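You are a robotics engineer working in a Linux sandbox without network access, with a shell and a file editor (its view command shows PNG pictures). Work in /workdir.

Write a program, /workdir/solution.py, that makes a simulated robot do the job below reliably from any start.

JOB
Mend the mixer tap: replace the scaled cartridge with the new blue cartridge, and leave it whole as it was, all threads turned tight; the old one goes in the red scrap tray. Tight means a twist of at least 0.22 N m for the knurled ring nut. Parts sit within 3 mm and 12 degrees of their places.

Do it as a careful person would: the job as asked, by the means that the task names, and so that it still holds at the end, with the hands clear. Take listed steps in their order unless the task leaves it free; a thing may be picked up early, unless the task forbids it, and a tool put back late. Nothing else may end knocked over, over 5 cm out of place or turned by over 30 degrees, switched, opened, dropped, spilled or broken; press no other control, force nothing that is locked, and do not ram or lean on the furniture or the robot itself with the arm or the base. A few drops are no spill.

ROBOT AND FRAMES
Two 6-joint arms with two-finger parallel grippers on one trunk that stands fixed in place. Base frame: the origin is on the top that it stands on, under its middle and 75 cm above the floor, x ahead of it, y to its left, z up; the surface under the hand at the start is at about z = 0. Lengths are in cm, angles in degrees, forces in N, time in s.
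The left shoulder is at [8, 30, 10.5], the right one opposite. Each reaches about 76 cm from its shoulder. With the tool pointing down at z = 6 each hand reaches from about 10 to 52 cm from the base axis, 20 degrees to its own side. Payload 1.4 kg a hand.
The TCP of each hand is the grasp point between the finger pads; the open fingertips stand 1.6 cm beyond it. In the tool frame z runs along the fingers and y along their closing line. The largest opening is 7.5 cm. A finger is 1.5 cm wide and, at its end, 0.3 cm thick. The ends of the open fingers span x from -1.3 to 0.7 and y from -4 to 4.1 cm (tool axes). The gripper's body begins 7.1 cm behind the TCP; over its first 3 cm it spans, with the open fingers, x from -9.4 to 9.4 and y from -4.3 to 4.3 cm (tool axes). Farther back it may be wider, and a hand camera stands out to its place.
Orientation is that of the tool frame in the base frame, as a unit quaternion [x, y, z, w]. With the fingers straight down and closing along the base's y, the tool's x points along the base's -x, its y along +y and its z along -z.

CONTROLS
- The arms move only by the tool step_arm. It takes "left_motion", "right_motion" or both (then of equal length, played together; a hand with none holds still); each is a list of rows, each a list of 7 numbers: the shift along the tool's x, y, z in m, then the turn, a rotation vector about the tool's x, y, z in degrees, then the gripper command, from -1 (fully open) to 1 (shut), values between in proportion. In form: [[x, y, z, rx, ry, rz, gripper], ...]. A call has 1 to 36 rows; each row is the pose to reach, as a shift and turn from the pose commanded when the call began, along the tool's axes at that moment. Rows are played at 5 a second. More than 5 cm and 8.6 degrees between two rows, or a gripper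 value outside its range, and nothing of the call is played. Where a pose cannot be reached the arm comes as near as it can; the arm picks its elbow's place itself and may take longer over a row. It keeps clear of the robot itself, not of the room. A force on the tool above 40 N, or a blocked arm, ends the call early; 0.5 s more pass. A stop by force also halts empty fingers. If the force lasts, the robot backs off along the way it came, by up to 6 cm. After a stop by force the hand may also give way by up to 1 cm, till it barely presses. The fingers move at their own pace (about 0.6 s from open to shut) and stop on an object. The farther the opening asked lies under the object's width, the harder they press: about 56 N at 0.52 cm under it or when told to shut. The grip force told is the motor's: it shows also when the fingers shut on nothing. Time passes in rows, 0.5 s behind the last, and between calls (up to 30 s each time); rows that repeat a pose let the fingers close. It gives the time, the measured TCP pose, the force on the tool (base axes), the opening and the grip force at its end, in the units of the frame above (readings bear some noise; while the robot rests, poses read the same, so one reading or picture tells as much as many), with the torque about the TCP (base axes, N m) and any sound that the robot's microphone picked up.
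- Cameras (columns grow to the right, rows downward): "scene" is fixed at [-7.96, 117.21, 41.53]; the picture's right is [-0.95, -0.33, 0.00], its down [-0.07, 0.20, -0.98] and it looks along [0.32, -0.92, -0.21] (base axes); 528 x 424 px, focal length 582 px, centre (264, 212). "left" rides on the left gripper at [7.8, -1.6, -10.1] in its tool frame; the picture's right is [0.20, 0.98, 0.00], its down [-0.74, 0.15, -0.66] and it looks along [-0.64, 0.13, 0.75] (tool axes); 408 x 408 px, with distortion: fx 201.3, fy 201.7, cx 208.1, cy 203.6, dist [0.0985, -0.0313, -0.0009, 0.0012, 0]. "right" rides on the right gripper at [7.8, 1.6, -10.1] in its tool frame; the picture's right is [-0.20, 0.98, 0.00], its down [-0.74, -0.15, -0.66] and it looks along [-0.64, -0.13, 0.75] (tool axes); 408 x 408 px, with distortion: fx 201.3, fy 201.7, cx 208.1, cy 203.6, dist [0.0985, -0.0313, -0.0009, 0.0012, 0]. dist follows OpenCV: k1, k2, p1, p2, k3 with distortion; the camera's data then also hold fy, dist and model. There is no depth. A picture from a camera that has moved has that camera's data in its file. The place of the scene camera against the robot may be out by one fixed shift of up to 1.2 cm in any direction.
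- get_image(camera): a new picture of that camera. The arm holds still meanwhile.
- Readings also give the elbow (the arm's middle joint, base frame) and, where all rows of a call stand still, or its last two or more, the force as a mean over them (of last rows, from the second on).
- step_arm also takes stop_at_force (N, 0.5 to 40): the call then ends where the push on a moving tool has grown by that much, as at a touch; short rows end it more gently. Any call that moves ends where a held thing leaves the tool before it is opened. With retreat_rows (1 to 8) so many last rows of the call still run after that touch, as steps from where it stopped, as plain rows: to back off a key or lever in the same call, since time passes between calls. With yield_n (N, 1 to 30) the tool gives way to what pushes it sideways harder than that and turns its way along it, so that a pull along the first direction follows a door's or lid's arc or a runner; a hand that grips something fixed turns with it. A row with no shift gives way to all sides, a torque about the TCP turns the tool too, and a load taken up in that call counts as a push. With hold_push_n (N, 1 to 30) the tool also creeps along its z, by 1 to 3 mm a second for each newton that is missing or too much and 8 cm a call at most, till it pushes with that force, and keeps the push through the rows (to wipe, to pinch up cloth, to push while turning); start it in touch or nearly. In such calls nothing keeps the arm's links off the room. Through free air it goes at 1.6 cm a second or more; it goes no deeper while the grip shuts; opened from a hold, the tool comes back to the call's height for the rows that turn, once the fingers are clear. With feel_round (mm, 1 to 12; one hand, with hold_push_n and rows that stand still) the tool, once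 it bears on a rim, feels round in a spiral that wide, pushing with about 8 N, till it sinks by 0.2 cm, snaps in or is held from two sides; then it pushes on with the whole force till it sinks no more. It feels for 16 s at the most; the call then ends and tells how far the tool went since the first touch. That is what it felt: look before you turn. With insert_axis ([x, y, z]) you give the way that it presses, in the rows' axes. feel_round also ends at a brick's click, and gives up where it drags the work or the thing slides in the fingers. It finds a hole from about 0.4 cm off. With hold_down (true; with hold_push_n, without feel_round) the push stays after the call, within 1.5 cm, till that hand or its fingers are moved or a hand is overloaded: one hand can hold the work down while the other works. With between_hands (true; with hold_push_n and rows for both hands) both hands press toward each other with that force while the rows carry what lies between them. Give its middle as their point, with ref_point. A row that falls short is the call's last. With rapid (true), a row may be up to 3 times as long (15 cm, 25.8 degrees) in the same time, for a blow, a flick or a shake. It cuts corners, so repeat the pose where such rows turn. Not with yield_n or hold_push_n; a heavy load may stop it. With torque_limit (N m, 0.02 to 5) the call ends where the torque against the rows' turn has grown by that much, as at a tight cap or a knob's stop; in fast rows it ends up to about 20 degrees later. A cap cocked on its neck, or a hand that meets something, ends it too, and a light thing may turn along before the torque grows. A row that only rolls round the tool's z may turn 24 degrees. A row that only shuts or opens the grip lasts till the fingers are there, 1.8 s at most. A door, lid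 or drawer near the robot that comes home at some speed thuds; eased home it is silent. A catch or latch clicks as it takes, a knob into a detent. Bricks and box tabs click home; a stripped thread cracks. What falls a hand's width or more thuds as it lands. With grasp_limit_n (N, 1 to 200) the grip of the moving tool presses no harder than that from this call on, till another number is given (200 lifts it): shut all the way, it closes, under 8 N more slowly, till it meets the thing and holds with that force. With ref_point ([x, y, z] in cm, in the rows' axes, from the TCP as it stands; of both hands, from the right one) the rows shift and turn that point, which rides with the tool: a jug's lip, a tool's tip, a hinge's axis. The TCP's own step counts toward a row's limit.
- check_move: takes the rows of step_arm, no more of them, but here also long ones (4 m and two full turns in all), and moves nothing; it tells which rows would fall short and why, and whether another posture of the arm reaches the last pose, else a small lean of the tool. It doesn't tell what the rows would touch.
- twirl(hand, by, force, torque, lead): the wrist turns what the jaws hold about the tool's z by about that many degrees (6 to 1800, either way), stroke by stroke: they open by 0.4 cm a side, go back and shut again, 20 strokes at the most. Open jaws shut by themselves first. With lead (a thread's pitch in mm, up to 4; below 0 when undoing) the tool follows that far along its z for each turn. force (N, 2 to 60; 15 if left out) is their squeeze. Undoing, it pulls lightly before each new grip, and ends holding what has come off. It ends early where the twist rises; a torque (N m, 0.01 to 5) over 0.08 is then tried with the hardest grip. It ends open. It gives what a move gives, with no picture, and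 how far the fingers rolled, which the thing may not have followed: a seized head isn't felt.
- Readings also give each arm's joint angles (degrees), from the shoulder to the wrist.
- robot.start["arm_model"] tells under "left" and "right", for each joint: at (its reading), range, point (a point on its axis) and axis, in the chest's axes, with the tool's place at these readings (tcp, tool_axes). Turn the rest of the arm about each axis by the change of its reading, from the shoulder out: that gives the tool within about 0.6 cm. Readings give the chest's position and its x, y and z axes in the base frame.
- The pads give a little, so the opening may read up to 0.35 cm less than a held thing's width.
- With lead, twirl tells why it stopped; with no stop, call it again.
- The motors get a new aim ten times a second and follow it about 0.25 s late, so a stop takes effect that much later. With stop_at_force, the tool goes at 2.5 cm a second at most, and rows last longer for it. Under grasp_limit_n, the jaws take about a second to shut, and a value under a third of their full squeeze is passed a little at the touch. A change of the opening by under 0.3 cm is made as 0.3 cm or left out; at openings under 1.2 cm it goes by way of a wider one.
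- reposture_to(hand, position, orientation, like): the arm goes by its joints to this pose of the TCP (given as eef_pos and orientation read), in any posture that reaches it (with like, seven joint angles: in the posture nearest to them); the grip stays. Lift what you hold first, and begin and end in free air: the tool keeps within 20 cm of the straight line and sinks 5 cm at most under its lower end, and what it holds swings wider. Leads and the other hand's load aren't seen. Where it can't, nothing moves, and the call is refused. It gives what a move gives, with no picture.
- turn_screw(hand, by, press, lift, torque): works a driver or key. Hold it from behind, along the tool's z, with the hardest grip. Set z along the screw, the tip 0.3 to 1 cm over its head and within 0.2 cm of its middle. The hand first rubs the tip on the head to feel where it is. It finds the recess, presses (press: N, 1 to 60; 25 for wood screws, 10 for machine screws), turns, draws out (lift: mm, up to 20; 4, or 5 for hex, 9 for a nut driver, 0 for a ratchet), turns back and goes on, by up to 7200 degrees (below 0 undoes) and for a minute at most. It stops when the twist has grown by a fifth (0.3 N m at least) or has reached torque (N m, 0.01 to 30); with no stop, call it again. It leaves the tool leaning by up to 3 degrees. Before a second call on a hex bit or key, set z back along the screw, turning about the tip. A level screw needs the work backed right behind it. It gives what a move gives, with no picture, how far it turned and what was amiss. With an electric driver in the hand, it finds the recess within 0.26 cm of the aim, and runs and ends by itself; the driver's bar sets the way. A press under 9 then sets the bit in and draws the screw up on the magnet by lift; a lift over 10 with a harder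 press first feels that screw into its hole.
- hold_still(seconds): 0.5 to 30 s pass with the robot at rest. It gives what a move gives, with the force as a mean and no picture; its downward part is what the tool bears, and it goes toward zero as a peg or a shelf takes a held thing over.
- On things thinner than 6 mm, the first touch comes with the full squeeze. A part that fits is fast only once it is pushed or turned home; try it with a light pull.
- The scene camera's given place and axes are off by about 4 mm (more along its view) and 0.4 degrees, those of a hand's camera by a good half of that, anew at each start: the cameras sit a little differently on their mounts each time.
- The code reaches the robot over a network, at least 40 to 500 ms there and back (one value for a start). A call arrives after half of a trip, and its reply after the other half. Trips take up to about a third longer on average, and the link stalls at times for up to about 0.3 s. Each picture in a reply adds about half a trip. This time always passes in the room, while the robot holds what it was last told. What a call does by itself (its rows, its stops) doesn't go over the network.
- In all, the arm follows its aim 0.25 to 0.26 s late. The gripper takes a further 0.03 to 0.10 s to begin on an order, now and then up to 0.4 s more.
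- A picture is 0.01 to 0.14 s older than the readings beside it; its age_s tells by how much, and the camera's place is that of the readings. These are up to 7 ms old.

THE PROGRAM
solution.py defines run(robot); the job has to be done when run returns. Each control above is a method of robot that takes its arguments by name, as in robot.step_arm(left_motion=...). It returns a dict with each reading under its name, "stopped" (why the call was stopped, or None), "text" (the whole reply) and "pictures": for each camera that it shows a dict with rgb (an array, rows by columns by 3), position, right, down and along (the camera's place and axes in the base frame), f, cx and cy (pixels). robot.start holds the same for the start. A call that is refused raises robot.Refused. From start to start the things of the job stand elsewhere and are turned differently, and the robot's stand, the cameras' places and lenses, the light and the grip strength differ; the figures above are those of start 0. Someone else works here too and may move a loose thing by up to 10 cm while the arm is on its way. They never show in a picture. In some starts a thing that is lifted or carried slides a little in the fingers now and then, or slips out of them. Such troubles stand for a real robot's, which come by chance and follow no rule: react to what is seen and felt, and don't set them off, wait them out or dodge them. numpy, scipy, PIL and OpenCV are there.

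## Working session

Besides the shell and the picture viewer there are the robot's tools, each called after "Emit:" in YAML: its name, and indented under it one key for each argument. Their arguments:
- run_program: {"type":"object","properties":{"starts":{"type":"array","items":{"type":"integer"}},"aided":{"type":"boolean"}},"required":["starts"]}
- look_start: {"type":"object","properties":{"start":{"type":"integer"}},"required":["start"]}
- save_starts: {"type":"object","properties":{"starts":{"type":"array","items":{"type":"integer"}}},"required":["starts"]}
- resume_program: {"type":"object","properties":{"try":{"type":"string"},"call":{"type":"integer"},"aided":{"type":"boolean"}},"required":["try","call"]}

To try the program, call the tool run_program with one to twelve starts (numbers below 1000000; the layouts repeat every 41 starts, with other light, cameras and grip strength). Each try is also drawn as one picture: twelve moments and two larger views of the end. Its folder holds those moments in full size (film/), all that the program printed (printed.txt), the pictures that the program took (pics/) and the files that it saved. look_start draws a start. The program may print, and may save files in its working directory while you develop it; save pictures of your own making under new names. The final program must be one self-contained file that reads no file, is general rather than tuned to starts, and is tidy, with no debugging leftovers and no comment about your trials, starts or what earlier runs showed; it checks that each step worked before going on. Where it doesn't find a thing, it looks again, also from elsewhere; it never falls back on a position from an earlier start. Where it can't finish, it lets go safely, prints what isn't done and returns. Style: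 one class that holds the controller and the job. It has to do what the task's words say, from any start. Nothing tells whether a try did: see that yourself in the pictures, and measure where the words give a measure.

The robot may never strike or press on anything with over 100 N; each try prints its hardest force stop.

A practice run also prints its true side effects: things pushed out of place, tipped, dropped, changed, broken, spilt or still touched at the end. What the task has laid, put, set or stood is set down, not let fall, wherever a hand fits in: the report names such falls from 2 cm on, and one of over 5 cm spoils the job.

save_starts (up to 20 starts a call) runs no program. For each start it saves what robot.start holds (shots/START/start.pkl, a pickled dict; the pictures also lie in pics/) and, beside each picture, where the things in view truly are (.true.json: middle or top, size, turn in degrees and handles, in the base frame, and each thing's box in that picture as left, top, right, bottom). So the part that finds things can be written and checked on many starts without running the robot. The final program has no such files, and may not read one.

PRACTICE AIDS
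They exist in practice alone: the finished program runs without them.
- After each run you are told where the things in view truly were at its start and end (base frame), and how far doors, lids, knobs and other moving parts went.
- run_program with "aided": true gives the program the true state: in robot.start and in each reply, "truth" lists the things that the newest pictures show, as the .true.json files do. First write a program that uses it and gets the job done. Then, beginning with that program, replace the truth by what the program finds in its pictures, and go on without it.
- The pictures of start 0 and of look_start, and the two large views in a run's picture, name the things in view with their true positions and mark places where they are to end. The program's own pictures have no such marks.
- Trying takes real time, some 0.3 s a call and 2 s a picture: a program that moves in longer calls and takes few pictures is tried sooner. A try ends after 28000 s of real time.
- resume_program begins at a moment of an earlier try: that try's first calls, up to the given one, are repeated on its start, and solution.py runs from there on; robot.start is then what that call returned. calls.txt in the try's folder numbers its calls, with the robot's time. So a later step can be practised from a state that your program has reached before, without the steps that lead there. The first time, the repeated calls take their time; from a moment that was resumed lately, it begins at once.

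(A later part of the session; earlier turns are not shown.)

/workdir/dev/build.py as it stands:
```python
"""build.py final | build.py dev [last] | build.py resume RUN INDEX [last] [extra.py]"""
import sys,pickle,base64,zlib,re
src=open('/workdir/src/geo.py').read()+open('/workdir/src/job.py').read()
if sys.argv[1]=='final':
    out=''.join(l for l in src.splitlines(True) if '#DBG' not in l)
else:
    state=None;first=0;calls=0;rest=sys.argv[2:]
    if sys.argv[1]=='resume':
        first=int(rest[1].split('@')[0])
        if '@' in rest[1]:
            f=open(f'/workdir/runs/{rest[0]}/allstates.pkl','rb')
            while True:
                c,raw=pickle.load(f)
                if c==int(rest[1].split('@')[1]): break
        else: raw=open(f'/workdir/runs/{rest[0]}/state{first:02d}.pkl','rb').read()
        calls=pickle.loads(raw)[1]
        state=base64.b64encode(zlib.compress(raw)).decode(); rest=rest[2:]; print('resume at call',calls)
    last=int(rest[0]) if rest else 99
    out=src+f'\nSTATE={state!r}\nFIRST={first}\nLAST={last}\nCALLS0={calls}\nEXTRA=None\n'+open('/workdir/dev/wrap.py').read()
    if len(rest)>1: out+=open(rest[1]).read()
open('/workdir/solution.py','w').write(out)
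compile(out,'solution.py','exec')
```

```bash
cd /workdir && sed -n 940,1383p src/job.py
```

```text
            on_table = place[0] > 2 and place[1] < arm.places['board'][1, 3] + 24
            if on_table and self.can_work_at(place) and self.is_roomy(name, place):
                cost = abs(reach - 27) / 2 + 4 * (self.beyond('board', place) > 0)
                cost += 30 * sum(norm((place - tried)[:2]) < 7 for tried in self.tried_lanes)
                for aside in (45, 60, 72, 90, -45, -60, -72, -90):
                    lane = upright(place + UP * self.ground_at(place), bearing + aside)
                    cramped = not self.is_roomy(name, middle_of(name, lane @ self.held_rest))
                    options.append((cost + 150 * cramped + 30 * (abs(aside) == 90), lane, tools))
        return self.clearest(name, options, PARTS[name].width + 2.2)[0]

    def take_across(self, name, *points):
        """Picks a fallen part up from above, with the pads at the first of these points that leaves the hand room."""
        spec, pose, options = PARTS[name], self.loose[name], []
        lengthwise, under = pose[:3, 1 if name == 'lever' else 2], carry(pose, UP * spec.height / 2) - UP * spec.radius
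        for (rank, point), way, aside, lean in product(enumerate(points), (1, -1), (0, -15, 15), range(-36, 37, 12)):
            ground = upright(under, bearing_of(way * lengthwise))
            tool = frame(carry(inv(ground), point)) @ pinch(0, aside, lean)
            options.append((50 * rank + abs(lean) + abs(aside), ground, [tool]))
        ground, (tool,) = self.clearest(name, options, spec.width + 2.6)
        goal = ground @ tool
        self.tried_grips.append(goal)
        self.travel(above(goal, 4.5), spec.width + 2.6)
        self.settle(above(goal, max(self.sink(goal, 1.5, TOUCH, 0.0), 0)), 0.2)
        self.take_hold(name, slack=spec.width - 0.2)
        self.held_rest = inv(ground) @ self.loose.pop(name)
        self.glide(above(self.aimed(), 2.0), pace=0.5)
        self.tried_grips.clear()

    def carry_clear(self, name):
        """Takes a part that leans or has no room by its middle or its handle, and leaves it on level ground."""
        points = [carry(self.loose[name], UP * PARTS[name].height / 2)]
        if name == 'lever':
            handle = carry(self.loose[name], [0, -5, 1.9])
            points.append(np.r_[handle[:2], max(handle[2], self.ground_at(handle) + 0.8)])
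        self.take_across(name, *points)
        self.set_down(self.free_lane())

    def lean_over(self, name):
        """Holds a part that lies on its side by its faces, leans it past its balance and draws the fingers out."""
        self.take_across(name, carry(self.loose[name], UP * PARTS[name].height / 2) + UP * 0.7)
        rim = frame(self.held_rest[:3, 3] * [1, 1, 0])
        self.held_rest = rim @ frame(axes=turn(50 * np.cross(self.held_rest[:3, 2], UP))) @ inv(rim) @ self.held_rest
        target = self.free_lane() @ self.held_rest
        self.travel(above(target @ inv(self.held), 2.6))
        self.touch_down(target)
        self.picture()  #DBG
        self.open(self.held_width + 1.0)
        self.glide(raised(self.aimed(), -4.0), pace=0.5)

    def turn_up(self, name):
        """Lays the held part down, grips it with the hand leaning one way, and sets it down leaning the other.

        That stands a cartridge up; an inverted part comes onto its edge, and a ring is then pushed over.
        """
        if not PARTS[name].keyed:
            self.held = raised(self.held, 0, -azimuth_of(self.held_rest @ inv(self.held)))
        self.set_down(self.free_lane(turning_grips(name, self.held_rest)))
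        pose = self.sight(name)
        ground, rest = footing(name, pose)
        before, after = turning_grips(name, rest)
        self.tried_lanes.append(ground[:3, 3])
        self.grasp(name, inv(pose) @ ground @ before)
        self.glide(above(self.aimed(), 5.0), pace=0.5)
        self.glide(above(ground @ after, 2.6))
        self.picture()  #DBG
        self.touch_down(ground @ after @ self.held)
        self.picture()  #DBG
        self.let_go()
        self.tried_lanes.clear()
        if name in ('nut', 'dome', 'collar'):
            self.push_over(name)

    def push_over(self, name):
        """Rolls a part that stands on its edge onto its underside with the tips of the shut fingers."""
        spec, ground = PARTS[name], footing(name, self.loose[name])[0]
        pivot, spoke = np.array([0.9 - spec.hold, 0, 0]), np.array([spec.height, 0, 1.45 * spec.radius])
        tips = [pivot + spoke + [1.5, 0, 0]]
        tips += [pivot + turn([0, -angle, 0]) @ spoke + UP * angle / 150 for angle in range(0, 76, 15)]
        options = [(lean + min(azimuth % 180, -azimuth % 180) / 10, ground,
                    [frame(tip) @ pinch(0.56, azimuth, lean) for tip in tips])
                   for azimuth in range(0, 360, 30) for lean in range(0, 31, 10)]
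        start, *path = (ground @ tool for tool in self.clearest(name, options, 0.0)[1])
        self.travel(above(start, 2.5), opening=0.0)
        self.settle(start, 0.15)
        self.play([self.leaned(tool) for tool in path], pace=0.25)
        self.glide(above(path[-1], 3.5), pace=1.0)

    def put_by(self, name):
        """Stands a part that is off the tap on the board, whichever way it has fallen."""
        for _ in range(10):
            if not self.holding:
                self.find_part(name)
                pose = self.loose[name]
                if name not in self.astray:
                    return
                cramped = name == 'lever' and norm((pose - self.arm.places['plate'])[:2, 3]) < 6.5
                if 'cartridge' in name or pose[2, 3] > 7 or tilt_of(pose) < 28 and not cramped:
                    self.gather(name)
                elif slant_of(name, pose) > 10 or not self.is_roomy(name, pose[:3, 3], 3.0):
                    self.carry_clear(name)
                elif attitude(pose) == 'inverted':
                    self.gather(name)
                elif name == 'lever':
                    self.lean_over(name)
                else:
                    self.push_over(name)
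            elif tilt_of(self.held_rest) < 1:
                self.set_down(self.free_spot())
                self.astray.discard(name)
                if name != 'new cartridge' and abs(self.turned_away(self.sight(name))) * PARTS[name].keyed < 100:
                    return
            else:
                self.turn_up(name)
        raise RuntimeError(f'the {name} cannot be stood up')

    # Work on the tap

    def draw_off(self, name):
        """Pulls the held part up until it is clear of the tap."""
        spec, start = PARTS[name], self.aimed()
        rise = spec.seat + spec.guided - (inv(self.arm.places['plate']) @ start @ self.held)[2, 3]
        if self.glide(above(start, rise), pace=0.25) or self.tool()[2, 3] < start[2, 3] + rise - 1.0:
            raise RuntimeError(f'the {name} does not come off')
        del self.fitted[name]
        self.glide(above(start, rise + max(spec.entry + 1.5 - spec.seat - spec.guided, 0)), pace=0.6)
        pic = self.picture()
        self.check_held(pic)
        self.track('plate', pic)

    def strokes(self):
        """The grips on the nut at the two ends of a turning stroke, as azimuths on the tap."""
        tap = self.arm.places['plate']
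        middle = bearing_of(tap[:3, 3] - self.arm.base) - yaw_of(tap)
        return middle - 84, middle + 84

    def round_nut(self, start, end, lift):
        """Moves the tool about the nut from one azimuth to another."""
        nut = raised(self.pose_of('nut'), lift)
        azimuths = np.linspace(start, end, int(abs(end - start) / 15) + 2)[1:]
        self.play([self.leaned(nut @ grip_on('nut', azimuth)) for azimuth in azimuths])

    def wind(self, start, end, lift):
        """Turns the gripped nut in steps till it resists. Gives the twist that it bore over three steps, in N m."""
        way, now, twists, borne = np.sign(end - start), start, [0.0] * 3, 0.0
        while abs(end - now) > 0.5 and borne < 0.5:
            step = way * min(14 if twists[-1] < 0.18 else 3, abs(end - now))
            self.fitted['nut'] += step * PITCH / 360
            self.round_nut(now, now + step, lift)
            now += step
            self.twists.append(-way * self.read('torque')[2])
            twists.append(self.twists[-1] - np.median(self.twists))
            borne = max(borne, twists[-1] if twists[-1] > 0.85 else min(twists[-3:]))
            drift = norm(self.tool()[:2, 3] - self.aimed()[:2, 3])
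            note('  step', round(now - start), round(twists[-1], 2), drift)  #DBG
            if drift > 0.9:
                break
        if twists[-1] > 0.18:
            self.round_nut(now, now - way * twists[-1] * 7, lift)
        return borne

    def regrip_nut(self, azimuth):
        """Opens the fingers, goes round to this azimuth, looks at the nut and grips it again."""
        tap = self.arm.places['plate']
        middle = np.mean(self.strokes())
        self.open(PARTS['nut'].width + 1.8)
        self.round_nut(middle + wrap(azimuth_of(inv(tap) @ self.aimed()) - middle), azimuth, 0.2)
        self.fitted['nut'] = PARTS['nut'].seat + np.clip(self.seat_gap('nut'), 0, 0.6)
        self.settle(self.pose_of('nut') @ grip_on('nut', azimuth), 0.12)
        self.take_hold('nut')

    def nut_is_free(self):
        """Pulls lightly on the nut and tells if it follows."""
        start, before = self.aimed(), self.tool()[2, 3]
        for pull in np.arange(0.2, 2.0, 0.2):
            self.glide(above(start, pull))
            risen, force = self.tool()[2, 3] - before, -self.read('contact_force')[2] - 1.5 * self.arm.drag
            note('  pull', pull, risen, self.read('contact_force'))  #DBG
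            if force > 8:
                break
            if risen > 0.6:
                return True
        self.glide(start)
        return False

    def unscrew(self):
        """Turns the nut off its thread, stroke by stroke."""
        low, high = self.strokes()
        self.grasp('nut', grip_on('nut', low))
        for _ in range(14):
            self.wind(low, high, 0.12)
            if self.nut_is_free():
                tool, nut = self.tool(), self.pose_of('nut')
                self.held = inv(tool) @ raised(nut, tool[2, 3] - (nut @ grip_on('nut', 0))[2, 3])
                return
            self.regrip_nut(low)
        raise RuntimeError('the nut does not come off')

    def take_off(self, name):
        if name == 'nut':
            self.unscrew()
        else:
            self.grasp(name, self.best_grip(name, self.pose_of(name), PARTS[name].guided)[1])
        self.draw_off(name)

    def remove(self, name):
        """Takes a part off the tap and stands it on the board."""
        if name in self.fitted:
            self.take_off(name)
        self.put_by(name)

    def scrap_cost(self, hand):
        """The cheapest way for this hand to take the old cartridge from the tap to the tray: cost, grip and place."""
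        self.arm = self.arms[hand]
        places = {**self.arms['right'].places, **self.arms['left'].places, **self.arm.places}
        tray = at_height(levelled(places['tray']), self.arm.table + TRAY_FLOOR)
        outward = tray[:3, 3] - self.arm.base
        tray[:3, 3] -= outward * [1, 1, 0] / norm(outward) * np.clip(norm(outward) - 40, 0, 2.5)
        tray[1, 3] += np.clip(WALL + 14 - tray[1, 3], 0, 2.5)
        source = raised(places['plate'], PARTS['old cartridge'].seat)
        return (*self.best_grip('old cartridge', source, PARTS['old cartridge'].guided, tray, 3.0), tray)

    def use_hand(self, hand):
        """Changes over to this hand, and calibrates it if that is still to do. The idle arm lifts its forearm."""
        if self.arm.hand != hand:
            self.rest()
            self.play([self.arm.command + PARKING])
            self.arm = self.arms[hand]
            if self.tool()[2, 3] > 2 * CLEAR:
                self.play([self.arm.command - PARKING])
        if not self.arm.calibrated:
            self.calibrate()

    def choose_scrap_hand(self):
        """Keeps the left hand for the old cartridge unless the tray is hard for it to reach."""
        arm, costs = self.arm, {hand: self.scrap_cost(hand)[0] for hand in ('right', 'left')}
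        note('scrap costs', costs)  #DBG
        self.arm = arm
        self.use_hand('right' if costs['left'] > max(20, costs['right']) else 'left')

    def scrap(self):
        """Sets the old cartridge down in the tray, and looks whether it is there."""
        name = 'old cartridge'
        self.use_hand(self.arm.hand)
        if name in self.fitted:
            self.find_flat('tray')
            self.grasp(name, self.scrap_cost(self.arm.hand)[1])
            self.draw_off(name)
        if not self.holding:
            try:
                self.find_part(name)
                self.gather(name)
            except LookupError:
                self.use_hand(self.other_hand())
                raise
        self.find_flat('tray')
        self.set_down(self.best_turn(self.scrap_cost(self.arm.hand)[2], 3.0))
        self.sight(name)
        self.find_flat('tray')
        if self.beyond('tray', middle_of(name, self.loose[name])) > -1.5:
            raise RuntimeError(f'the {name} is not in the tray')

    def aim(self, yaw, height):
        """Holds the part over the tap's axis at this height and looks at both. Gives the pose of its seat."""
        for _ in range(4):
            self.settle(raised(self.arm.places['plate'], height, yaw) @ inv(self.held), 0.15)
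            pic = self.picture()
            if not self.check_held(pic) or self.has_slid():
                raise RuntimeError(f'the {self.holding} does not sit right in the fingers')
            tap = self.tap_in(pic)
            error = step_of(inv(raised(tap, height, yaw)) @ pic.tool @ self.held)
            note('aim', error)  #DBG
            if norm(error[:2]) < 0.25 and abs(error[5]) < 2:
                break
        return raised(tap, PARTS[self.holding].seat, yaw)

    def off_axis(self):
        """By how much the held part's underside is off the tap's axis in a new picture."""
        pic = self.picture()
        tap = self.tap_in(pic)
        return tap[:2, :2] @ (inv(tap) @ pic.tool @ self.held)[:2, 3]

    def put_on(self, name):
        """Lowers the held part onto the tap till it is past every rim. Gives the tool's pose with the part seated.

        Where the part lands on a rim, it is lifted and tried again a little aside, along a spiral.
        """
        spec, tap = PARTS[name], self.arm.places['plate']
        yaw = 0.0 if spec.keyed else yaw_of(inv(tap) @ self.best_turn(raised(tap, spec.seat), spec.guided))
        if name == 'nut':
            yaw = self.strokes()[1] - azimuth_of(inv(self.held))
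        if name == 'lever':
            # The fit starts a little nearer to the camera, so that it takes the bevel's outer edge.
            self.held = frame(0.22 * self.arm.mount[:3, 3] / norm(self.arm.mount[:3, 3])) @ self.held
        self.travel(raised(tap, spec.entry + 1.9, yaw) @ inv(self.held))
        pic = self.picture()
        self.check_held(pic)
        self.tap_in(pic)
        for count in range(12):
            goal = self.aim(yaw, spec.seat + spec.rim + 1.6) @ inv(self.held)
            aside = turn(UP * 137.5 * count)[:2, 0] * 0.06 * np.sqrt(count)
            gap = self.sink(goal, spec.rim + 0.25, TOUCH, watch=lambda: self.off_axis() - aside)
            goal = at_height(self.aimed(), goal[2, 3])
            if name == 'new cartridge' and gap < spec.rim - 0.5:
                gap = self.sink(goal, np.inf, spec.push + count)
            note('landed', name, gap, aside)  #DBG
            if gap < spec.past:
                return goal
            if name == 'new cartridge' and gap < 1.2:
                yaw = -yaw + 4 * (yaw <= 0)
        raise RuntimeError(f'the {name} does not go on')

    def seat_gap(self, name):
        """How far a part on the tap stands above its seat, by a new picture."""
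        pic = self.picture()
        seat = raised(self.tap_in(pic), PARTS[name].seat)
        below, centre = [each for each in self.on_tap() if each[0] != name], frame(UP * PARTS[name].height / 2)
        fit = max((match(pic, shape_of(name, seat), raised(seat, gap), (0.06, 0.06, 0.3, 1.5, 1.5, 5), centre, below)
                   for gap in (0.0, 0.3, 0.6, 1.0, 1.5)), key=lambda each: each.support)
        note('seat gap', name, step_of(inv(seat) @ fit.pose), fit.support)  #DBG
        show(pic, shape_of(name, seat), fit, below)  #DBG
        if fit.support < 0.45:
            raise RuntimeError(f'the {name} is not seen on the tap')
        return (inv(seat) @ fit.pose)[2, 3]

    def press_home(self, name):
        """Presses on a part from above with the fingertips."""
        spec = PARTS[name]
        lift = spec.height + FINGERTIP - spec.hold
        grip = above(self.best_grip(name, raised(self.pose_of(name), lift), 1.0)[1], lift)
        self.come_to(name, above(grip, 1.0), spec.press)
        self.sink(raised(self.arm.places['plate'], spec.seat) @ grip, 0.7, 28)
        self.glide(at_height(self.aimed(), 17.5), pace=1.0)
        self.open(spec.width + 1.4)

    def screw_on(self):
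        """Turns the nut onto its thread, stroke by stroke, till it bears well over the twist that counts as tight."""
        low, high = self.strokes()
        self.fitted['nut'] = (inv(self.arm.places['plate']) @ self.tool())[2, 3] - PARTS['nut'].hold
        slips = 0
        for count in range(14):
            twist = self.wind(high, low, -0.1)
            note('stroke', count, twist)  #DBG
            slips += twist > 0.35
            if twist > 0.5 or slips == 3:
                return
            self.regrip_nut(high)
        raise RuntimeError('the nut does not get tight')

    def refit(self, name):
        """Puts a part on the tap, makes it fast, and looks whether it is in its seat."""
        spec = PARTS[name]
        self.use_hand('left')
        if name in self.fitted:
            self.take_off(name)
        if self.holding or name in self.astray or attitude(self.loose[name]) != 'standing':
            self.put_by(name)
        seat = raised(self.arm.places['plate'], spec.seat)
        self.pick_up(name, self.best_grip(name, self.loose[name], 3.5, seat, spec.guided)[1])
        goal = self.put_on(name)
        self.fitted[name] = spec.seat
        if name == 'nut':
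            self.screw_on()
        else:
            if spec.snaps and 'snap' not in self.heard:
                self.sink(goal, np.inf, spec.push)
            self.unload()
        self.fitted[name] = spec.seat
        self.let_go(spec.entry + 2.5 - spec.seat)
        gap = self.seat_gap(name)
        if spec.press is not None and (gap > 0.2 or spec.snaps and 'snap' not in self.heard):
            self.press_home(name)
            gap = self.seat_gap(name)
        if gap > 0.28:
            self.fitted[name] += gap
            raise RuntimeError(f'the {name} is not in its seat')

    def look_round(self):
        """Finds the tray with the right hand's camera; the tap, the board and the new cartridge with the left one's."""
        if self.arm.hand == 'right':
            self.find_flat('tray')
        self.use_hand('left')
        self.loose['new cartridge'] = self.find_flat('board')[1].pose
        self.find_part('new cartridge')

    def back_off(self):
        """Lets go of a part that is still on the tap, and takes the hand up."""
        if self.holding in self.fitted:
            self.glide(self.tool())
            self.open(PARTS[self.holding].width + 1.4)
        self.glide(self.overhead(self.aimed()), pace=0.6)

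    def give_up(self):
        """Sets down what the hand holds, where there is room or else straight below, and takes the hand away."""
        with suppress(*self.troubles):
            self.back_off()
        for find_room in (self.free_spot, self.free_lane):
            with suppress(*self.troubles):
                if self.holding:
                    self.set_down(find_room())
        with suppress(*self.troubles):
            if self.holding:
                self.sink(at_height(self.aimed(), self.arm.table), np.inf, TOUCH, 0.0)
                self.unload()
                self.let_go()
        with suppress(*self.troubles):
            if not self.holding:
                self.rest()

    def attempt(self, step, *names):
        """Tries a step up to nine times. Gives None if it worked, else the last trouble."""
        for count in range(9):
            try:
                if count:
                    self.back_off()
                return step(*names)
            except self.troubles as trouble:
                note('TROUBLE', trouble, [each.name for each in traceback.extract_tb(trouble.__traceback__)][1:])  #DBG
                last = trouble
        return last

    def steps(self):
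        """The job as a list of (words, method, arguments)."""
        covers = ('lever', 'collar', 'dome', 'nut')
        return ([('find the tap, the tray and the new cartridge', self.look_round)]
                + [(f'take the {name} off', self.remove, name) for name in covers]
                + [('get a hand to the old cartridge', self.choose_scrap_hand),
                   ('put the old cartridge in the tray', self.scrap)]
                + [(f'fit the {name}', self.refit, name) for name in ('new cartridge', *covers[::-1])]
                + [('take the hand away', self.rest)])

    def work(self):
        steps = self.steps()
        for index, (_, step, *names) in enumerate(steps):
            if checkpoint(self, index, step, names): continue  #DBG
            trouble = self.attempt(step, *names)
            if trouble:
                self.give_up()
                print(f'Stopped: {trouble}. Not done: ' + '; '.join(words for words, *_ in steps[index:]) + '.')
                return
        print('The tap is mended, and the old cartridge is in the tray.')


def run(robot):
    TapRepair(robot).work()
```

```bash
cd /workdir && cat src/geo.py
```

```text
"""Replaces the cartridge of a mixer tap.

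Lengths are in cm and angles in degrees. Poses are 4 x 4 frames. A part's frame has its origin in the
middle of its underside and z up along its axis; the spout, the lever's handle and the key lie toward -y.
"""
from contextlib import suppress
from itertools import product
from types import SimpleNamespace

import cv2
import numpy as np
from scipy.optimize import least_squares
from scipy.spatial.transform import Rotation


def square(half, height):
    """The four edges of a level square."""
    corners = [(-half, -half, height), (half, -half, height), (half, half, height), (-half, half, height)]
    return list(zip(corners, corners[1:] + corners[:1]))


# Edges that show in a picture: rings (radius, height, rounding), walls (radius, low, high), lines and slabs.
# Solids that hide what lies behind them: tubes (inner, outer, low, high) and boxes (x, y and z ranges).
CARTRIDGE = dict(
    rings=[(1.22, 0.05, 0), (1.23, 3.07, 0), (0.83, 5.38, 0.15)],
    walls=[(1.24, 0.4, 3.1), (0.83, 3.1, 5.3)],
    lines=square(0.42, 6.82) + square(0.42, 5.4) + [(a, (*a[:2], 6.82)) for a, _ in square(0.42, 5.4)],
    tubes=[(0, 1.23, 0, 3.07), (0, 0.81, 0, 5.38)],
    boxes=[(-0.42, 0.42, -0.42, 0.42, 5, 6.82)])
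KEY = [((-0.25, -1.6, 2.4), (0.25, -1.6, 2.4)), ((-0.25, -1.25, 2.95), (0.25, -1.25, 2.95))] + [
    edge for x in (-0.25, 0.25) for edge in (((x, -1.6, 2.4), (x, -1.6, 2.95)), ((x, -1.25, 2.95), (x, -1.6, 2.95)))]
SHAPES = {
    'tap': dict(
        slabs=[(-8.5, 8.5, -10, 7, 0.15, 1.1)],
        rings=[(2.71, 1.63, 0), (2.25, 8.55, 0), (1.59, 9.7, 0), (1.26, 9.72, 0), (1.65, 8.55, 0)],
        walls=[(1.65, 8.5, 9.7)],
        tubes=[(0, 2.2, 0, 8.5), (1.3, 1.6, 8.4, 9.7)], boxes=[(-1.2, 1.2, -10.7, -2.3, 3, 7.2)]),
    'old cartridge': CARTRIDGE,
    'new cartridge': dict(CARTRIDGE, lines=CARTRIDGE['lines'] + KEY,
                          boxes=CARTRIDGE['boxes'] + [(-0.24, 0.24, -1.6, 0, 2.4, 2.95)]),
    'nut': dict(
        rings=[(2.0, 0.1, 0), (1.99, 1.29, 0), (0.95, 1.38, 0)], walls=[(2.0, 0, 1.35)],
        tubes=[(1.65, 1.97, 0, 1.3), (0.97, 1.97, 1.0, 1.33)]),
    'dome': dict(
        rings=[(2.31, 0.0, 0), (2.32, 2.21, 0.58), (0.96, 2.3, 0)], walls=[(2.32, 0, 1.6)],
        tubes=[(2.05, 2.29, 0, 1.6), (0.97, 2.1, 1.5, 2.0), (0.97, 1.7, 1.9, 2.18)]),
    'collar': dict(
        rings=[(1.32, 0.06, 0), (1.32, 0.9, 0), (0.9, 0.87, 0), (0.9, 0.1, 0)], walls=[(1.32, 0, 0.9)],
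        tubes=[(0.93, 1.3, 0, 0.87)]),
    'lever': dict(
        rings=[(1.9, 0.1, 0), (1.6, 2.38, 0)], walls=[(1.9, 0, 1.6)],
        lines=[((-1.0, -1.9, 2.2), (-0.8, -7.15, 1.9)), ((1.0, -1.9, 2.2), (0.8, -7.15, 1.9)),
               ((-0.5, -7.55, 1.9), (0.5, -7.55, 1.9))],
        tubes=[(0, 1.88, 0, 1.6), (0, 1.59, 0, 2.38)], boxes=[(-0.75, 0.75, -7.5, 0, 1.7, 1.9)]),
    'plate': dict(slabs=[(-8.5, 8.5, -8.5, 8.5, 0.15, 1.1)]),
    'board': dict(slabs=[(-11, 11, -12, 12, 0.1, 1.1)]),
    'tray': dict(lines=square(7.5, 2.2)),
    'fingers': dict(lines=[
        ((x0, side * (3.75 + y0), z0), (x1, side * (3.75 + y1), z1)) for side in (-1, 1)
        for x0, y0, z0, x1, y1, z1 in ((0.47, 0.03, 1.56, -0.77, -0.03, 1.34), (-0.77, -0.03, 1.34, -5.36, 0.26, -3.6),
                                       (0.56, 0.32, 1.26, 0.54, 0.77, -1.2), (0.54, 0.77, -1.2, 0.53, 1.79, -3.59))]),
}
# The dome's wall mirrors what it stands on: its lower edge fades, and the rim of its shoulder shows instead.
SHAPES['standing dome'] = dict(SHAPES['dome'], rings=[(2.3, 1.8, 0), (2.3, 2.21, 0.58), (0.93, 2.3, 0)], walls=[])
SHAPES['inverted dome'] = dict(rings=[(2.3, 0, 0), (2.1, 0, 0), (0.96, 2.2, 0)], tubes=[(2.13, 2.28, 0, 1.6)])
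SHAPES['inverted nut'] = dict(SHAPES['nut'], rings=SHAPES['nut']['rings'] + [(1.68, 0, 0), (0.95, 1.1, 0)])
SHAPES['inverted lever'] = dict(SHAPES['lever'], rings=[(1.9, 0, 0)], lines=square(0.45, 0) + [
    ((*a[:2], 1.65), (*b[:2], 1.65)) for a, b in SHAPES['lever']['lines']])
SHAPES['lying nut'], SHAPES['lying new cartridge'] = SHAPES['inverted nut'], CARTRIDGE

# Flat things by their size and by their tint: ranges of log(red / blue) and log(red / green).
SLABS = {'plate': ((17, 17), (-0.7, -0.18), (-0.45, -0.12)),
         'board': ((22, 24), (0.28, 0.75), (0.06, 0.35)),
         'tray': ((15, 15), (0.6, 3.0), (0.55, 3.0))}

DOWN = np.diag([-1.0, 1.0, -1.0])
UP = np.array([0.0, 0.0, 1.0])


def turn(vector):
    """Rotation matrix of a rotation vector."""
    return cv2.Rodrigues(np.radians(np.asarray(vector, float)))[0]


def frame(place=(0, 0, 0), axes=np.eye(3)):
    result = np.eye(4)
    result[:3, :3], result[:3, 3] = axes, place
    return result


def upright(place, yaw=0.0):
    return frame(place, turn(UP * yaw))


def raised(pose, height, yaw=0.0):
    """The pose moved along and turned about its own z."""
    return pose @ upright(UP * height, yaw)


def nudge(step):
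    """Frame of a shift and a rotation vector."""
    return frame(step[:3], turn(step[3:]))


def step_of(move):
    return np.r_[move[:3, 3], Rotation.from_matrix(move[:3, :3]).as_rotvec(degrees=True)]


def inv(pose):
    return frame(-pose[:3, :3].T @ pose[:3, 3], pose[:3, :3].T)


def carry(pose, points):
    """Points that are given in a pose's frame, in the frame that the pose is given in."""
    return np.asarray(points, float) @ pose[:3, :3].T + pose[:3, 3]


def yaw_of(pose):
    return np.degrees(np.arctan2(pose[1, 0] - pose[0, 1], pose[0, 0] + pose[1, 1]))


def tilt_of(pose):
    return np.degrees(np.arccos(np.clip(pose[2, 2], -1, 1)))


def bearing_of(vector):
    return np.degrees(np.arctan2(vector[1], vector[0]))


def wrap(angle):
    return (angle + 180.0) % 360.0 - 180.0


def norm(vector):
    return float(np.linalg.norm(vector))


def forward(model, joints):
    """The tool's pose at these joint angles, and its Jacobian."""
    axes, shift, lines = np.eye(3), np.zeros(3), []
    for axis, point, angle in zip(model.axis, model.point, joints - model.at):
        at = axes @ point + shift
        lines.append((axes @ axis, at))
        axes = axes @ turn(axis * angle)
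        shift = at - axes @ point
    pose = frame(shift, axes) @ model.tool
    spins, points = np.moveaxis(np.array(lines), 1, 0)
    return pose, np.vstack([np.cross(spins, pose[:3, 3] - points).T, spins.T])


def solve(model, pose):
    """Joint angles that give this pose of the tool, or None."""
    joints = model.at.copy()
    bearing = bearing_of(pose[:3, 3] - model.point[0])
    joints[0] += bearing * model.axis[0, 2]
    joints[5] += wrap(yaw_of(pose[:3, :3] @ DOWN) - bearing) * model.axis[5, 2]
    for _ in range(25):
        now, jacobian = forward(model, joints)
        error = np.r_[pose[:3, 3] - now[:3, 3], cv2.Rodrigues(pose[:3, :3] @ now[:3, :3].T)[0].ravel()]
        if np.abs(error).max() < 3e-4:
            return joints
        change = np.degrees(np.linalg.solve(jacobian.T @ jacobian + 1e-6 * np.eye(6), jacobian.T @ error))
        joints += change * min(1.0, 25 / np.abs(change).max())
    return None


def project(pic, points):
    """Pixels of points that are given in the base frame."""
    local = carry(inv(pic.pose), points)
    depth = np.maximum(local[..., 2], 0.5)
    x, y = local[..., 0] / depth, local[..., 1] / depth
    spread = np.minimum(x * x + y * y, 2.2)
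    k1, k2, p1, p2, k3 = pic.dist
    gain = 1 + spread * (k1 + spread * (k2 + spread * k3))
    return np.stack([x * gain + 2 * p1 * x * y + p2 * (spread + 2 * x * x),
                     y * gain + 2 * p2 * x * y + p1 * (spread + 2 * y * y)], -1) * pic.focal + pic.centre


def sample(image, pixels):
    grid = np.float32(pixels if pixels.ndim == 3 else pixels[:, None])
    values = cv2.remap(image, grid, None, cv2.INTER_LINEAR, borderMode=cv2.BORDER_REPLICATE)
    return values if pixels.ndim == 3 else values[:, 0]


def tint(pic, points):
    """Log of red over blue and of red over green at these points; the gripper's body gives the grey."""
    grey = pic.rgb[-63:-8, 130:290].mean((0, 1))
    colour = np.log((sample(cv2.GaussianBlur(pic.rgb, (0, 0), 1.0), project(pic, points)) + 2) / (grey + 2))
    return colour[..., 0] - colour[..., 2], colour[..., 0] - colour[..., 1]


def outline(shape, eye):
    """Points on a shape's edges as they are seen from eye, and the tangents there."""
    found = []
    bearing, distance = np.arctan2(eye[1], eye[0]), np.hypot(eye[0], eye[1])
    for radius, height, rounding in shape.get('rings', ()):
        theta = np.linspace(0, 2 * np.pi, int(16 + 18 * radius), endpoint=False)
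        radial = np.c_[np.cos(theta), np.sin(theta), 0 * theta]
        points, keep = radial * (radius - rounding) + UP * (height - rounding), theta >= 0
        if rounding:
            across, above = ((eye - points) * radial).sum(1), eye[2] - points[:, 2]
            slope = np.arctan2(above, across) - np.arccos(np.minimum(rounding / np.hypot(above, across), 1))
            points = points + rounding * (radial * np.cos(slope)[:, None] + UP * np.sin(slope)[:, None])
            keep = slope > 0
        found.append((points[keep], np.cross(UP, radial)[keep]))
    for radius, low, high in shape.get('walls', ()):
        heights = np.arange(low + 0.15, high - 0.1, 0.2)[:, None]
        for side in (-1, 1) if distance > radius else ():
            theta = bearing + side * np.arccos(radius / distance)
            found.append((radius * np.array([np.cos(theta), np.sin(theta), 0]) + UP * heights, UP + 0 * heights))
    lines = list(shape.get('lines', ()))
    for x0, x1, y0, y1, low, high in shape.get('slabs', ()):
        corners = np.array([[x0, y0], [x1, y0], [x1, y1], [x0, y1]])
        for a, b in zip(corners, np.roll(corners, -1, 0)):
            height = low if (eye[:2] - a) @ [b[1] - a[1], a[0] - b[0]] > 0 else high
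            lines.append(((*a, height), (*b, height)))
    for a, b in np.array(lines, float):
        length = norm(b - a)
        share = np.linspace(0, 1, int(min(length / 0.2, 8 + 2 * length)) + 3)[1:-1, None]
        found.append((a + share * (b - a), (b - a) / length + 0 * share))
    return [np.concatenate(column) for column in zip(*found)]


def inside(shape, points, margin):
    """Which points lie in the shape's solids, grown by margin."""
    x, y, z = np.moveaxis(points, -1, 0)
    radius, hit = np.hypot(x, y), np.zeros(x.shape, bool)

    def between(low, values, high):
        return (values > low - margin) & (values < high + margin)

    for inner, outer, low, high in shape.get('tubes', ()):
        hit |= between(inner or -np.inf, radius, outer) & between(low, z, high)
    for x0, x1, y0, y1, low, high in shape.get('boxes', ()):
        hit |= between(x0, x, x1) & between(y0, y, y1) & between(low, z, high)
    return hit


def in_gripper(points, opening, margin):
    """Which points, given in the tool's frame, lie in a finger or in the gripper's body, grown by margin."""
    x, y, z = np.moveaxis(points, -1, 0)
    back, out = 1.56 - z, np.abs(y) - opening / 2
    finger = ((back > -margin) & (out > -margin) & (out < 0.3 + margin + 0.2 * back + 0.25 * np.maximum(back - 2.7, 0))
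              & (x < 0.55 + margin) & (x > -0.6 - margin - 0.95 * np.minimum(back, 6)))
    return finger & (back < 9) | (z < margin - 5.5) & (x < 1.2) & (x > -9.4 - margin) & (np.abs(y) < 8)


def visible(pic, points, own=(), others=()):
    """Which points are in the picture and hidden neither by the gripper nor by a (name, pose) pair."""
    toward = pic.pose[:3, 3] - points
    distance = np.linalg.norm(toward, axis=1)[:, None]
    toward = toward / distance
    pixels = project(pic, points)
    clear = (pixels > 4).all(1) & (pixels < np.array(pic.rgb.shape[1::-1]) - 5).all(1)
    near = pic.pose[:3, 3] - np.minimum(np.arange(6, 17, 0.25), distance)[..., None] * toward[:, None]
    clear &= ~in_gripper(carry(inv(pic.tool), near), pic.opening, 0.12).any(1)
    if own or others:
        rays = points[:, None] + np.r_[np.arange(0.1, 3, 0.1), np.arange(3, 22, 0.35)][:, None] * toward[:, None]
        for group, margin in ((own, -0.03), (others, 0.15)):
            for name, pose in group:
                clear &= ~inside(SHAPES[name], carry(inv(pose), rays), margin).any(1)
    return clear


def seen_edges(pic, stack, pose, others=()):
    """Visible edge points and their tangents, in the pose's frame, of shapes stacked as {name: height}."""
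    own = [(name, raised(pose, height)) for name, height in stack.items()]
    found = []
    for (name, at), height in zip(own, stack.values()):
        points, tangents = outline(SHAPES[name], carry(inv(at), pic.pose[:3, 3]))
        keep = visible(pic, carry(at, points), own, others) | (name == 'fingers')
        found.append((points[keep] + UP * height, tangents[keep]))
    return [np.concatenate(column) for column in zip(*found)]


def pixels_and_normals(pic, pose, points, tangents):
    """Where edge points lie in a picture, and the directions across the edges there."""
    pixels = project(pic, carry(pose, points))
    along = project(pic, carry(pose, points + 0.01 * tangents)) - pixels
    return pixels, along @ [[0, 1], [-1, 0]] / (np.linalg.norm(along, axis=1)[:, None] + 1e-9)


def nearest_edges(pic, pixels, normals, reach):
    """How far along each normal the likeliest edge lies, and how clear it is, from 0 to 1."""
    offsets = np.arange(-2 * np.ceil(reach) - 4, 2 * np.ceil(reach) + 5) / 2
    across, along = pixels[:, None] + offsets[:, None] * normals[:, None], (normals @ [[0, 1], [-1, 0]])[:, None]
    colour = sum(sample(pic.rgb, across + k * along) for k in (-1.2, 0, 1.2)) / 3
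    slope = np.linalg.norm(colour[:, 3:] - colour[:, :-3], axis=2)
    before, peak, after = slope[:, :-2], slope[:, 1:-1], slope[:, 2:]
    offsets = (offsets[4:-1] + offsets[1:-4]) / 2
    strength = peak / (3 * np.sqrt((colour[:, 4:-1] + colour[:, 1:-4]).mean(2) / 2 + 8))
    clarity = np.where((peak >= before) & (peak > after), strength ** 2 / (strength ** 2 + 0.25), 0)
    nearness = np.exp(-0.5 * (offsets / (0.6 * reach)) ** 2)
    best = np.arange(len(pixels)), (clarity * np.sqrt(strength) * nearness).argmax(1)
    refined = offsets + np.clip(0.25 * (before - after) / np.minimum(before - 2 * peak + after, -1e-4), -0.5, 0.5)
    return refined[best], clarity[best]


def edge_maps(rgb):
    """How clear an edge each pixel has across each of eight directions."""
    tone = cv2.GaussianBlur(np.sqrt(rgb + 8), (0, 0), 0.8)
    dx, dy = cv2.Sobel(tone, -1, 1, 0) / 8, cv2.Sobel(tone, -1, 0, 1) / 8
    xx, xy, yy = (dx * dx).sum(2), (dx * dy).sum(2), (dy * dy).sum(2)
    maps = []
    for theta in np.arange(8) * np.pi / 8:
        power = np.float32(xx * np.cos(theta) ** 2 + xy * np.sin(2 * theta) + yy * np.sin(theta) ** 2)
        clarity = power ** 2 / (xx + yy + 0.12) ** 2
        maps.append(clarity - 0.7 * cv2.blur(clarity, (9, 9)))
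    return np.array(maps)


def best_shift(pic, pixels, normals, reach):
    """The shift of an outline, up to reach pixels, that lays it best on the picture's edges, and its score."""
    steps = np.arange(-reach, reach + 1)
    kinds = np.round(np.arctan2(normals[:, 1], normals[:, 0]) * 8 / np.pi).astype(int) % 8
    columns, rows = (np.clip(np.round(pixels[:, k, None]).astype(int) + steps, 0, pic.rgb.shape[1 - k] - 1)
                     for k in (0, 1))
    scores = pic.edges[kinds[:, None, None], rows[:, :, None], columns[:, None, :]].mean(0)
    scores *= 1 - 0.1 * (steps[:, None] ** 2 + steps ** 2) / (reach + 1) ** 2
    row, column = np.unravel_index(scores.argmax(), scores.shape)
    return np.array([steps[column], steps[row]]), float(scores.max())


def match(pic, stack, guess, spread, centre=np.eye(4), others=(), search=0, reaches=(3, 2, 1.5, 1.5)):
    """Fits the pose of a stack of shapes to a picture, starting from a guess with the given spread.

    The spread holds for shifts along and turns about the axes of centre, a frame within the stack.
    Gives the pose, the share of its edges that the picture bears out, by how many edge points the picture
    speaks for it rather than against it (the weakest direction counts most), and the fit's information matrix.
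    """
    prior = np.diag(np.asarray(spread, float) ** -2)
    state, pose = np.zeros(6), guess
    for stage, reach in enumerate((1.5,) * bool(search) + tuple(reaches)):
        points, tangents = seen_edges(pic, stack, pose, others)
        if len(points) < 12:
            return SimpleNamespace(pose=guess, support=0.0, score=0.0, information=prior)
        pixels, normals = pixels_and_normals(pic, pose, points, tangents)
        if search and not stage:
            gaps, clarity = normals @ best_shift(pic, pixels, normals, search)[0], np.ones(len(points))
        else:
            gaps, clarity = nearest_edges(pic, pixels, normals, reach)
        moved = [project(pic, carry(pose @ centre @ nudge(step) @ inv(centre), points)) for step in 0.01 * np.eye(6)]
        slopes = np.array([((there - pixels) * normals).sum(1) for there in moved]).T / 0.01
        noise, change = max(0.3, reach / 5), np.zeros(6)
        for softness in (8, 4, 2, 1.5, 1.5, 1.5):
            weights = clarity / (1 + ((gaps - slopes @ change) / (noise * softness)) ** 2) ** 2 / (6 * noise ** 2)
            if search and not stage:
                weights = clarity
            information = slopes.T * weights @ slopes + prior
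            change = np.linalg.solve(information, slopes.T * weights @ gaps - prior @ state)
        state += change
        pose = guess @ centre @ nudge(state) @ inv(centre)
    gaps = gaps - slopes @ change
    evidence = np.linalg.eigvalsh(normals.T * (clarity * np.exp(-0.5 * gaps ** 2) - 0.4) @ normals)
    return SimpleNamespace(pose=pose, support=float(np.mean((np.abs(gaps) < 0.75) & (clarity > 0.3))),
                           score=float(evidence @ [1.5, 0.5]), information=information)


def match_all(pics, stack, pose, centre, others):
    """Fits one pose to several pictures. Gives it, and the fit to each picture."""
    for _ in range(3):
        fits = [match(pic, stack, pose, (0.3, 0.3, 0.3, 2, 2, 2), centre, others, 4) for pic in pics]
        good = [fit for fit in fits if fit.support > 0.45]
        if len(good) < 2:
            break
        weights = [np.linalg.inv(np.linalg.inv(fit.information) + np.diag([0.08] * 3 + [0.5] * 3) ** 2) for fit in good]
        pulls = [weight @ step_of(inv(pose @ centre) @ fit.pose @ centre) for weight, fit in zip(weights, good)]
        pose = pose @ centre @ nudge(np.linalg.solve(sum(weights), sum(pulls))) @ inv(centre)
    return pose, fits


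def find_slab(pic, name, others=()):
    """Looks for a flat thing by its tint and size. Gives its middle as a pose, and a score up to 1."""
    size, warm_range, red_range = SLABS[name]
    cell = 0.75
    grid = np.stack(np.meshgrid(np.arange(0, 53, cell), np.arange(-55, 72, cell), [1.1], indexing='ij'), -1)[:, :, 0]
    warm, red = tint(pic, grid)
    like = (warm > warm_range[0]) & (warm < warm_range[1]) & (red > red_range[0]) & (red < red_range[1])
    known = visible(pic, grid.reshape(-1, 3), others=others).reshape(like.shape)
    votes = np.float32(np.where(like, 1, -1) * known)
    offsets = np.stack(np.meshgrid(*[np.arange(-26, 27) * cell] * 2, indexing='ij'), -1)
    best = (-1.0, None)
    for yaw in range(-180, 0, 3):
        beyond = (np.abs(offsets @ turn(UP * yaw)[:2, :2]) - np.array(size) / 2).max(-1)
        inner, band = beyond < 0, (beyond >= 0) & (beyond < 2)
        kernel = np.float32(inner / inner.sum() - band / band.sum())
        scores = cv2.filter2D(votes, -1, kernel, borderType=cv2.BORDER_CONSTANT) / 2
        if scores.max() > best[0]:
            best = float(scores.max()), upright(grid.reshape(-1, 3)[scores.argmax()] * [1, 1, 0], yaw)
    return best[1], best[0]


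def odd_spots(pic, height, others, contrast):
    """Places at this height where the picture stands out from its wider surroundings, the clearest first."""
    tone = np.uint8(np.sqrt(cv2.GaussianBlur(pic.rgb, (0, 0), 1.0) + 8) * 15)
    oddness = cv2.GaussianBlur(np.linalg.norm(np.float32(tone) - cv2.medianBlur(tone, 45), axis=2), (0, 0), 3.0)
    grid = np.stack(np.meshgrid(np.arange(-6.0, 56), np.arange(-44.0, 76), [height]), -1).reshape(-1, 3)
    grid = grid[np.linalg.norm(grid - pic.pose[:3, 3], axis=1) < 46]
    grid = grid[visible(pic, grid, others=others)]
    values, spots = sample(oddness, project(pic, grid)) if len(grid) else np.zeros(0), []
    for index in np.argsort(-values)[:(values > contrast).sum()]:
        if all(norm(grid[index] - spot) > 3.2 for spot in spots):
            spots.append(grid[index])
    return spots


def key_turn(pic, pose):
    """By how much the new cartridge is turned from this pose, going by its pale key. None if the key does not show."""
    key = np.array([(x, y, z) for x in (-0.16, 0, 0.16) for y, z in ((-1.6, 2.55), (-1.6, 2.8), (-1.45, 2.95))])
    yaws = np.arange(-180, 180, 2)
    points = np.concatenate([carry(raised(pose, 0, yaw), key) for yaw in yaws])
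    shown = visible(pic, points, [('old cartridge', pose)]).reshape(len(yaws), -1)
    paleness = np.log(sample(pic.rgb, project(pic, points)).min(1) + 8).reshape(shown.shape)
    contrast = paleness - np.maximum(np.roll(paleness, 12, 0), np.roll(paleness, -12, 0))
    scores = (contrast * shown).mean(1)
    return yaws[scores.argmax()] if scores.max() > 0.28 else None
```

```bash
cd /workdir && cat dev/wrap.py && cat dev/sum.sh && cat dev/x4.py && python3 dev/build.py resume 042_start292 7@1169 7
```

```text
# ---- development wrapper ----
import pickle, base64, zlib, traceback, time as _time, os
np.set_printoptions(suppress=True, precision=2, linewidth=220)
_LOG = open('log.txt', 'w')
_S = SimpleNamespace(calls=CALLS0, truth=None, n=0, job=None, drop=None)
def note(*a):
    _LOG.write(' '.join(f'{x:.2f}' if isinstance(x, (float, np.floating)) else str(x) for x in a) + '\n'); _LOG.flush()
def trace(job, rows):
    r = job.reading; a = job.arm
    extra = [l for l in r['text'].split('\n') if l.strip() and not l.startswith(('left_', 'right_', 'chest', 'time', 'left joints', 'right joints', 'truth'))]
    want = job.pose_at(a.command - a.bias); got = job.tool()
    note(f'    #{_S.calls} t{r["time"]} n{rows} {a.hand[0]}', want[:3, 3], 'err', got[:3, 3] - want[:3, 3], np.round(step_of(got @ inv(want))[3:], 1), 'F', r[a.hand + '_contact_force'], 'T', r[a.hand + '_torque'], 'w', r[a.hand + '_grip_width'], r[a.hand + '_gripper_force'], r['stopped'] or '', extra or '')
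def show(pic, stack, fit, others=()):
    _S.n += 1
    p = {k: v for k, v in vars(pic).items() if k != 'edges'}; p['rgb'] = np.uint8(p['rgb'])
    pickle.dump(dict(pic=p, stack=dict(stack), fit=fit and vars(fit), others=list(others), truth=_S.truth, call=_S.calls, holding=_S.job and _S.job.holding), open(f'fit{_S.n:03d}_{(list(stack) or ["sea"])[-1].split()[-1 if "ca" not in (list(stack) or [""])[-1] else -2][:3]}.pkl', 'wb'))
    note(f'      [fit{_S.n:03d}]')
class _Robot:
    def __init__(s, r): s._r = r; s.start = r.start; s.Refused = r.Refused; s._last = None
    def __getattr__(s, k):
        def f(**kw):
            if _S.job is not None: _ALL.write(pickle.dumps((_S.calls, snapshot(_S.job)))); _ALL.flush()
            if _S.drop is not None and k == 'step_arm' and _S.job.holding and _S.job.holding not in _S.job.fitted:
                key = _S.job.arm.hand + '_motion'; rows = kw[key]
                if _S.drop < len(rows):
                    cut = _S.drop; _S.drop = None
                    rows = rows[:cut] + [r[:6] + [-0.6] for r in (rows[cut:] + rows[-1:] * 2)[:2]]
                    s._r.step_arm(**{key: rows})
                    out = s._r.step_arm(**{key: [[0, 0, 0, 0, 0, 0, 1]] * 5}); _S.calls += 2
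                    out['stopped'] = 'DROPPED'; note('DROP', _S.job.holding, out[_S.job.arm.hand + '_eef_pos'])
                    return out
                _S.drop -= len(rows)
            out = getattr(s._r, k)(**kw); _S.calls += 1
            t = out.get('truth')
            if t and k == 'get_image':
                t = t['things'] if isinstance(t, dict) else t
                _S.truth = t
                cur = {x['name']: (tuple(x['centre']), x['yaw'], x['tilt']) for x in t if 'centre' in x and 'yaw' in x and 'tilt' in x}
                s._last = s._last or {}
                ch = {n: v for n, v in cur.items() if s._last.get(n) != v}; s._last.update(cur)
                if ch: note('      truth', '; '.join(f'{n.split()[-2][:5]}.{n.split()[-1][:4]} {list(v[0])} y{v[1]:.0f} t{v[2]}' for n, v in ch.items()))
            return out
        return f
_ALL = open('allstates.pkl', 'wb')
def snapshot(job):
    st = {k: v for k, v in vars(job).items() if k not in ('robot', 'reading', 'troubles')}
    keep = {h: a.pictures for h, a in job.arms.items()}
    for a in job.arms.values(): a.pictures = []
    raw = pickle.dumps((st, _S.calls, {k: v for k, v in job.reading.items() if k not in ('pictures', 'truth')}))
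    for h, a in job.arms.items(): a.pictures = keep[h]
    return raw
def checkpoint(job, index, step, names):
    if index < FIRST: return True
    if index > LAST + 1: return True
    note('=====', index, step.__name__, names, 'call', _S.calls, 'cpu', _time.process_time())
    open(f'state{index:02d}.pkl', 'wb').write(snapshot(job))
    return index > LAST
def run(robot):
    r = _Robot(robot)
    try:
        if STATE:
            job = TapRepair.__new__(TapRepair); st, _, reading = pickle.loads(zlib.decompress(base64.b64decode(STATE)))
            vars(job).update(st); job.robot = r; job.reading = reading
            vars(job).setdefault('tried_grips', []); vars(job).setdefault('tried_lanes', []); job.troubles = RuntimeError, LookupError, np.linalg.LinAlgError, robot.Refused
            for a in job.arms.values(): vars(a).setdefault('calibrated', bool(a.offset.any()))
        else:
            job = TapRepair(r)
        _S.job = job
        EXTRA(job) if EXTRA else job.work()
    except Exception:
        note(traceback.format_exc()); print(traceback.format_exc()[-700:])
    note('END call', _S.calls, 'cpu', _time.process_time())
for r in /workdir/runs/$1_start*; do n=$(basename $r); printf "== $n: "; grep -E 'TROUBLE|^stroke [0-9]+ (0\.[2-9]|1)|^landed' $r/log.txt | sed 's/\[[^]]*\]//; s/landed //' | awk '{printf "%s; ", $0} END{print ""}' | cut -c1-700; done

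DROPS = {'off': ('lever', 'collar', 'dome', 'nut', 'old cartridge'), 'on': ('new cartridge', 'nut', 'dome', 'collar', 'lever')}
UPTO = 12
def EXTRA(job):
    rng = np.random.default_rng(int(abs(job.reading['left_eef_pos'][2]) * 1000 + abs(job.reading['right_eef_pos'][0]) * 77700) + 1)
    done = getattr(job, 'done', set()); job.done = done
    T = TapRepair
    draw_off, put_on = T.draw_off, T.put_on
    def d(self, name):
        draw_off(self, name)
        if name in DROPS['off'] and ('off', name) not in done:
            done.add(('off', name)); _S.drop = int(rng.integers(0, 24))
    def p(self, name):
        if name in DROPS['on'] and ('on', name) not in done:
            done.add(('on', name)); _S.drop = int(rng.integers(0, 16))
        return put_on(self, name)
    T.draw_off, T.put_on = d, p
    out = []
    for index, (_, step, *names) in enumerate(job.steps()):
        if index > UPTO: break
        if checkpoint(job, index, step, names): continue
        for attempt in range(9):
            try:
                if attempt: job.back_off()
                step(*names); out.append(f'{index}:{attempt}'); break
            except (RuntimeError, LookupError, job.robot.Refused) as trouble:
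                note('TROUBLE', trouble, [f.name for f in traceback.extract_tb(trouble.__traceback__)][1:])
                if 'was not found' in str(trouble) and attempt > 1: out.append(f'{index}:NOTFOUND'); break
        else: out.append(f'{index}:FAIL')
        if out[-1][-1] not in '0123456789':
            job.give_up(); break
    print(out)
resume at call 1169
```

Emit:
resume_program:
  try: "042_start292"
  call: 1169
  aided: true

```text
start 292: the program ran to its end; ended at 2681 s after 156 calls; force stops 0; side effects: none; picture: runs/043_start292/film.png
truly, at the start (base frame, cm): mixer tap middle [23.0, 7.8, 4.9], turned -126.0 degrees; blue cartridge middle [36.4, 27.7, 4.5], turned -97.0 degrees; dome cover middle [24.4, 6.8, 9.6], turned -126.0 degrees; mixer lever middle [22.1, 8.5, 13.2], turned -126.0 degrees; red scrap tray top [26.0, -20.9, 0.4], turned -91.0 degrees; spare parts board middle [30.3, 34.5, 0.6], turned -97.0 degrees; red scrap tray middle [26.0, -20.9, 1.1], turned -91.0 degrees; mixer tap leaflet middle [54.8, -4.8, 13.3], turned -103.0 degrees
truly, at the end (base frame, cm): mixer tap middle [23.0, 7.8, 4.9], turned -126.0 degrees; blue cartridge middle [24.2, 7.0, 10.1], turned -125.0 degrees; red collar ring middle [30.6, 42.1, 1.6], turned -70.0 degrees; knurled ring nut middle [39.1, 41.2, 1.8], turned 67.0 degrees; dome cover middle [30.0, 31.8, 2.2], turned -70.0 degrees; mixer lever middle [20.3, 44.7, 2.3], turned -124.0 degrees; scaled cartridge middle [25.2, -19.2, 3.8], turned -98.0 degrees; red scrap tray top [26.0, -20.9, 0.4], turned -91.0 degrees; red scrap tray middle [26.0, -20.9, 1.1], turned -91.0 degrees; mixer tap leaflet middle [54.8, -4.8, 13.3], turned -103.0 degrees; spare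 parts board middle [30.3, 34.5, 0.6], turned -97.0 degrees
The tap is mended, and the old cartridge is in the tray.
```

```bash
cd /workdir && bash dev/sum.sh 043; python3 dev/build.py resume 042_start295 7@985 7
```

```text
== 043_start292: new cartridge -0.18 ; 
resume at call 985
```

Emit:
resume_program:
  try: "042_start295"
  call: 985
  aided: true

```text
start 295: the program ran to its end; ended at 2994 s after 251 calls; force stops 0; side effects: none; picture: runs/044_start295/film.png
truly, at the start (base frame, cm): mixer tap middle [23.4, 3.0, 4.9], turned -145.0 degrees; blue cartridge middle [38.2, 27.6, 4.5], turned -89.0 degrees; dome cover middle [24.3, 1.6, 9.6], turned -145.0 degrees; mixer lever middle [22.7, 3.9, 13.2], turned -145.0 degrees; red scrap tray top [33.8, -23.5, 0.4], turned -124.0 degrees; spare parts board middle [31.3, 33.5, 0.6], turned -89.0 degrees; red scrap tray middle [33.8, -23.5, 1.1], turned -124.0 degrees; mixer tap leaflet middle [57.1, 7.7, 13.3], turned -91.0 degrees
truly, at the end (base frame, cm): mixer tap middle [23.4, 3.0, 4.9], turned -145.0 degrees; blue cartridge middle [24.2, 1.7, 10.2], turned -147.0 degrees; red collar ring middle [29.9, 25.7, 1.6], turned 99.0 degrees; knurled ring nut middle [26.9, 33.6, 1.8], turned -66.0 degrees; dome cover middle [21.5, 40.6, 2.2], turned -116.0 degrees; mixer lever middle [31.5, 37.9, 2.3], turned 0.0 degrees; scaled cartridge middle [33.1, -23.4, 1.5], turned 56.0 degrees; red scrap tray top [33.8, -23.5, 0.4], turned -124.0 degrees; red scrap tray middle [33.8, -23.5, 1.1], turned -124.0 degrees; mixer tap leaflet middle [57.1, 7.7, 13.3], turned -91.0 degrees; spare parts board middle [31.3, 33.5, 0.6], turned -89.0 degrees
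The tap is mended, and the old cartridge is in the tray.
```

```bash
cd /workdir && bash dev/sum.sh 044; awk 'length>120 && !/#DBG/' src/*.py; cp src/job.py dev/job_v15.py; cp src/geo.py dev/geo_v11.py; python3 dev/build.py dev
```

```text
== 044_start295: TROUBLE the new cartridge has moved ; TROUBLE the new cartridge has moved ; new cartridge -0.11 ; 
```

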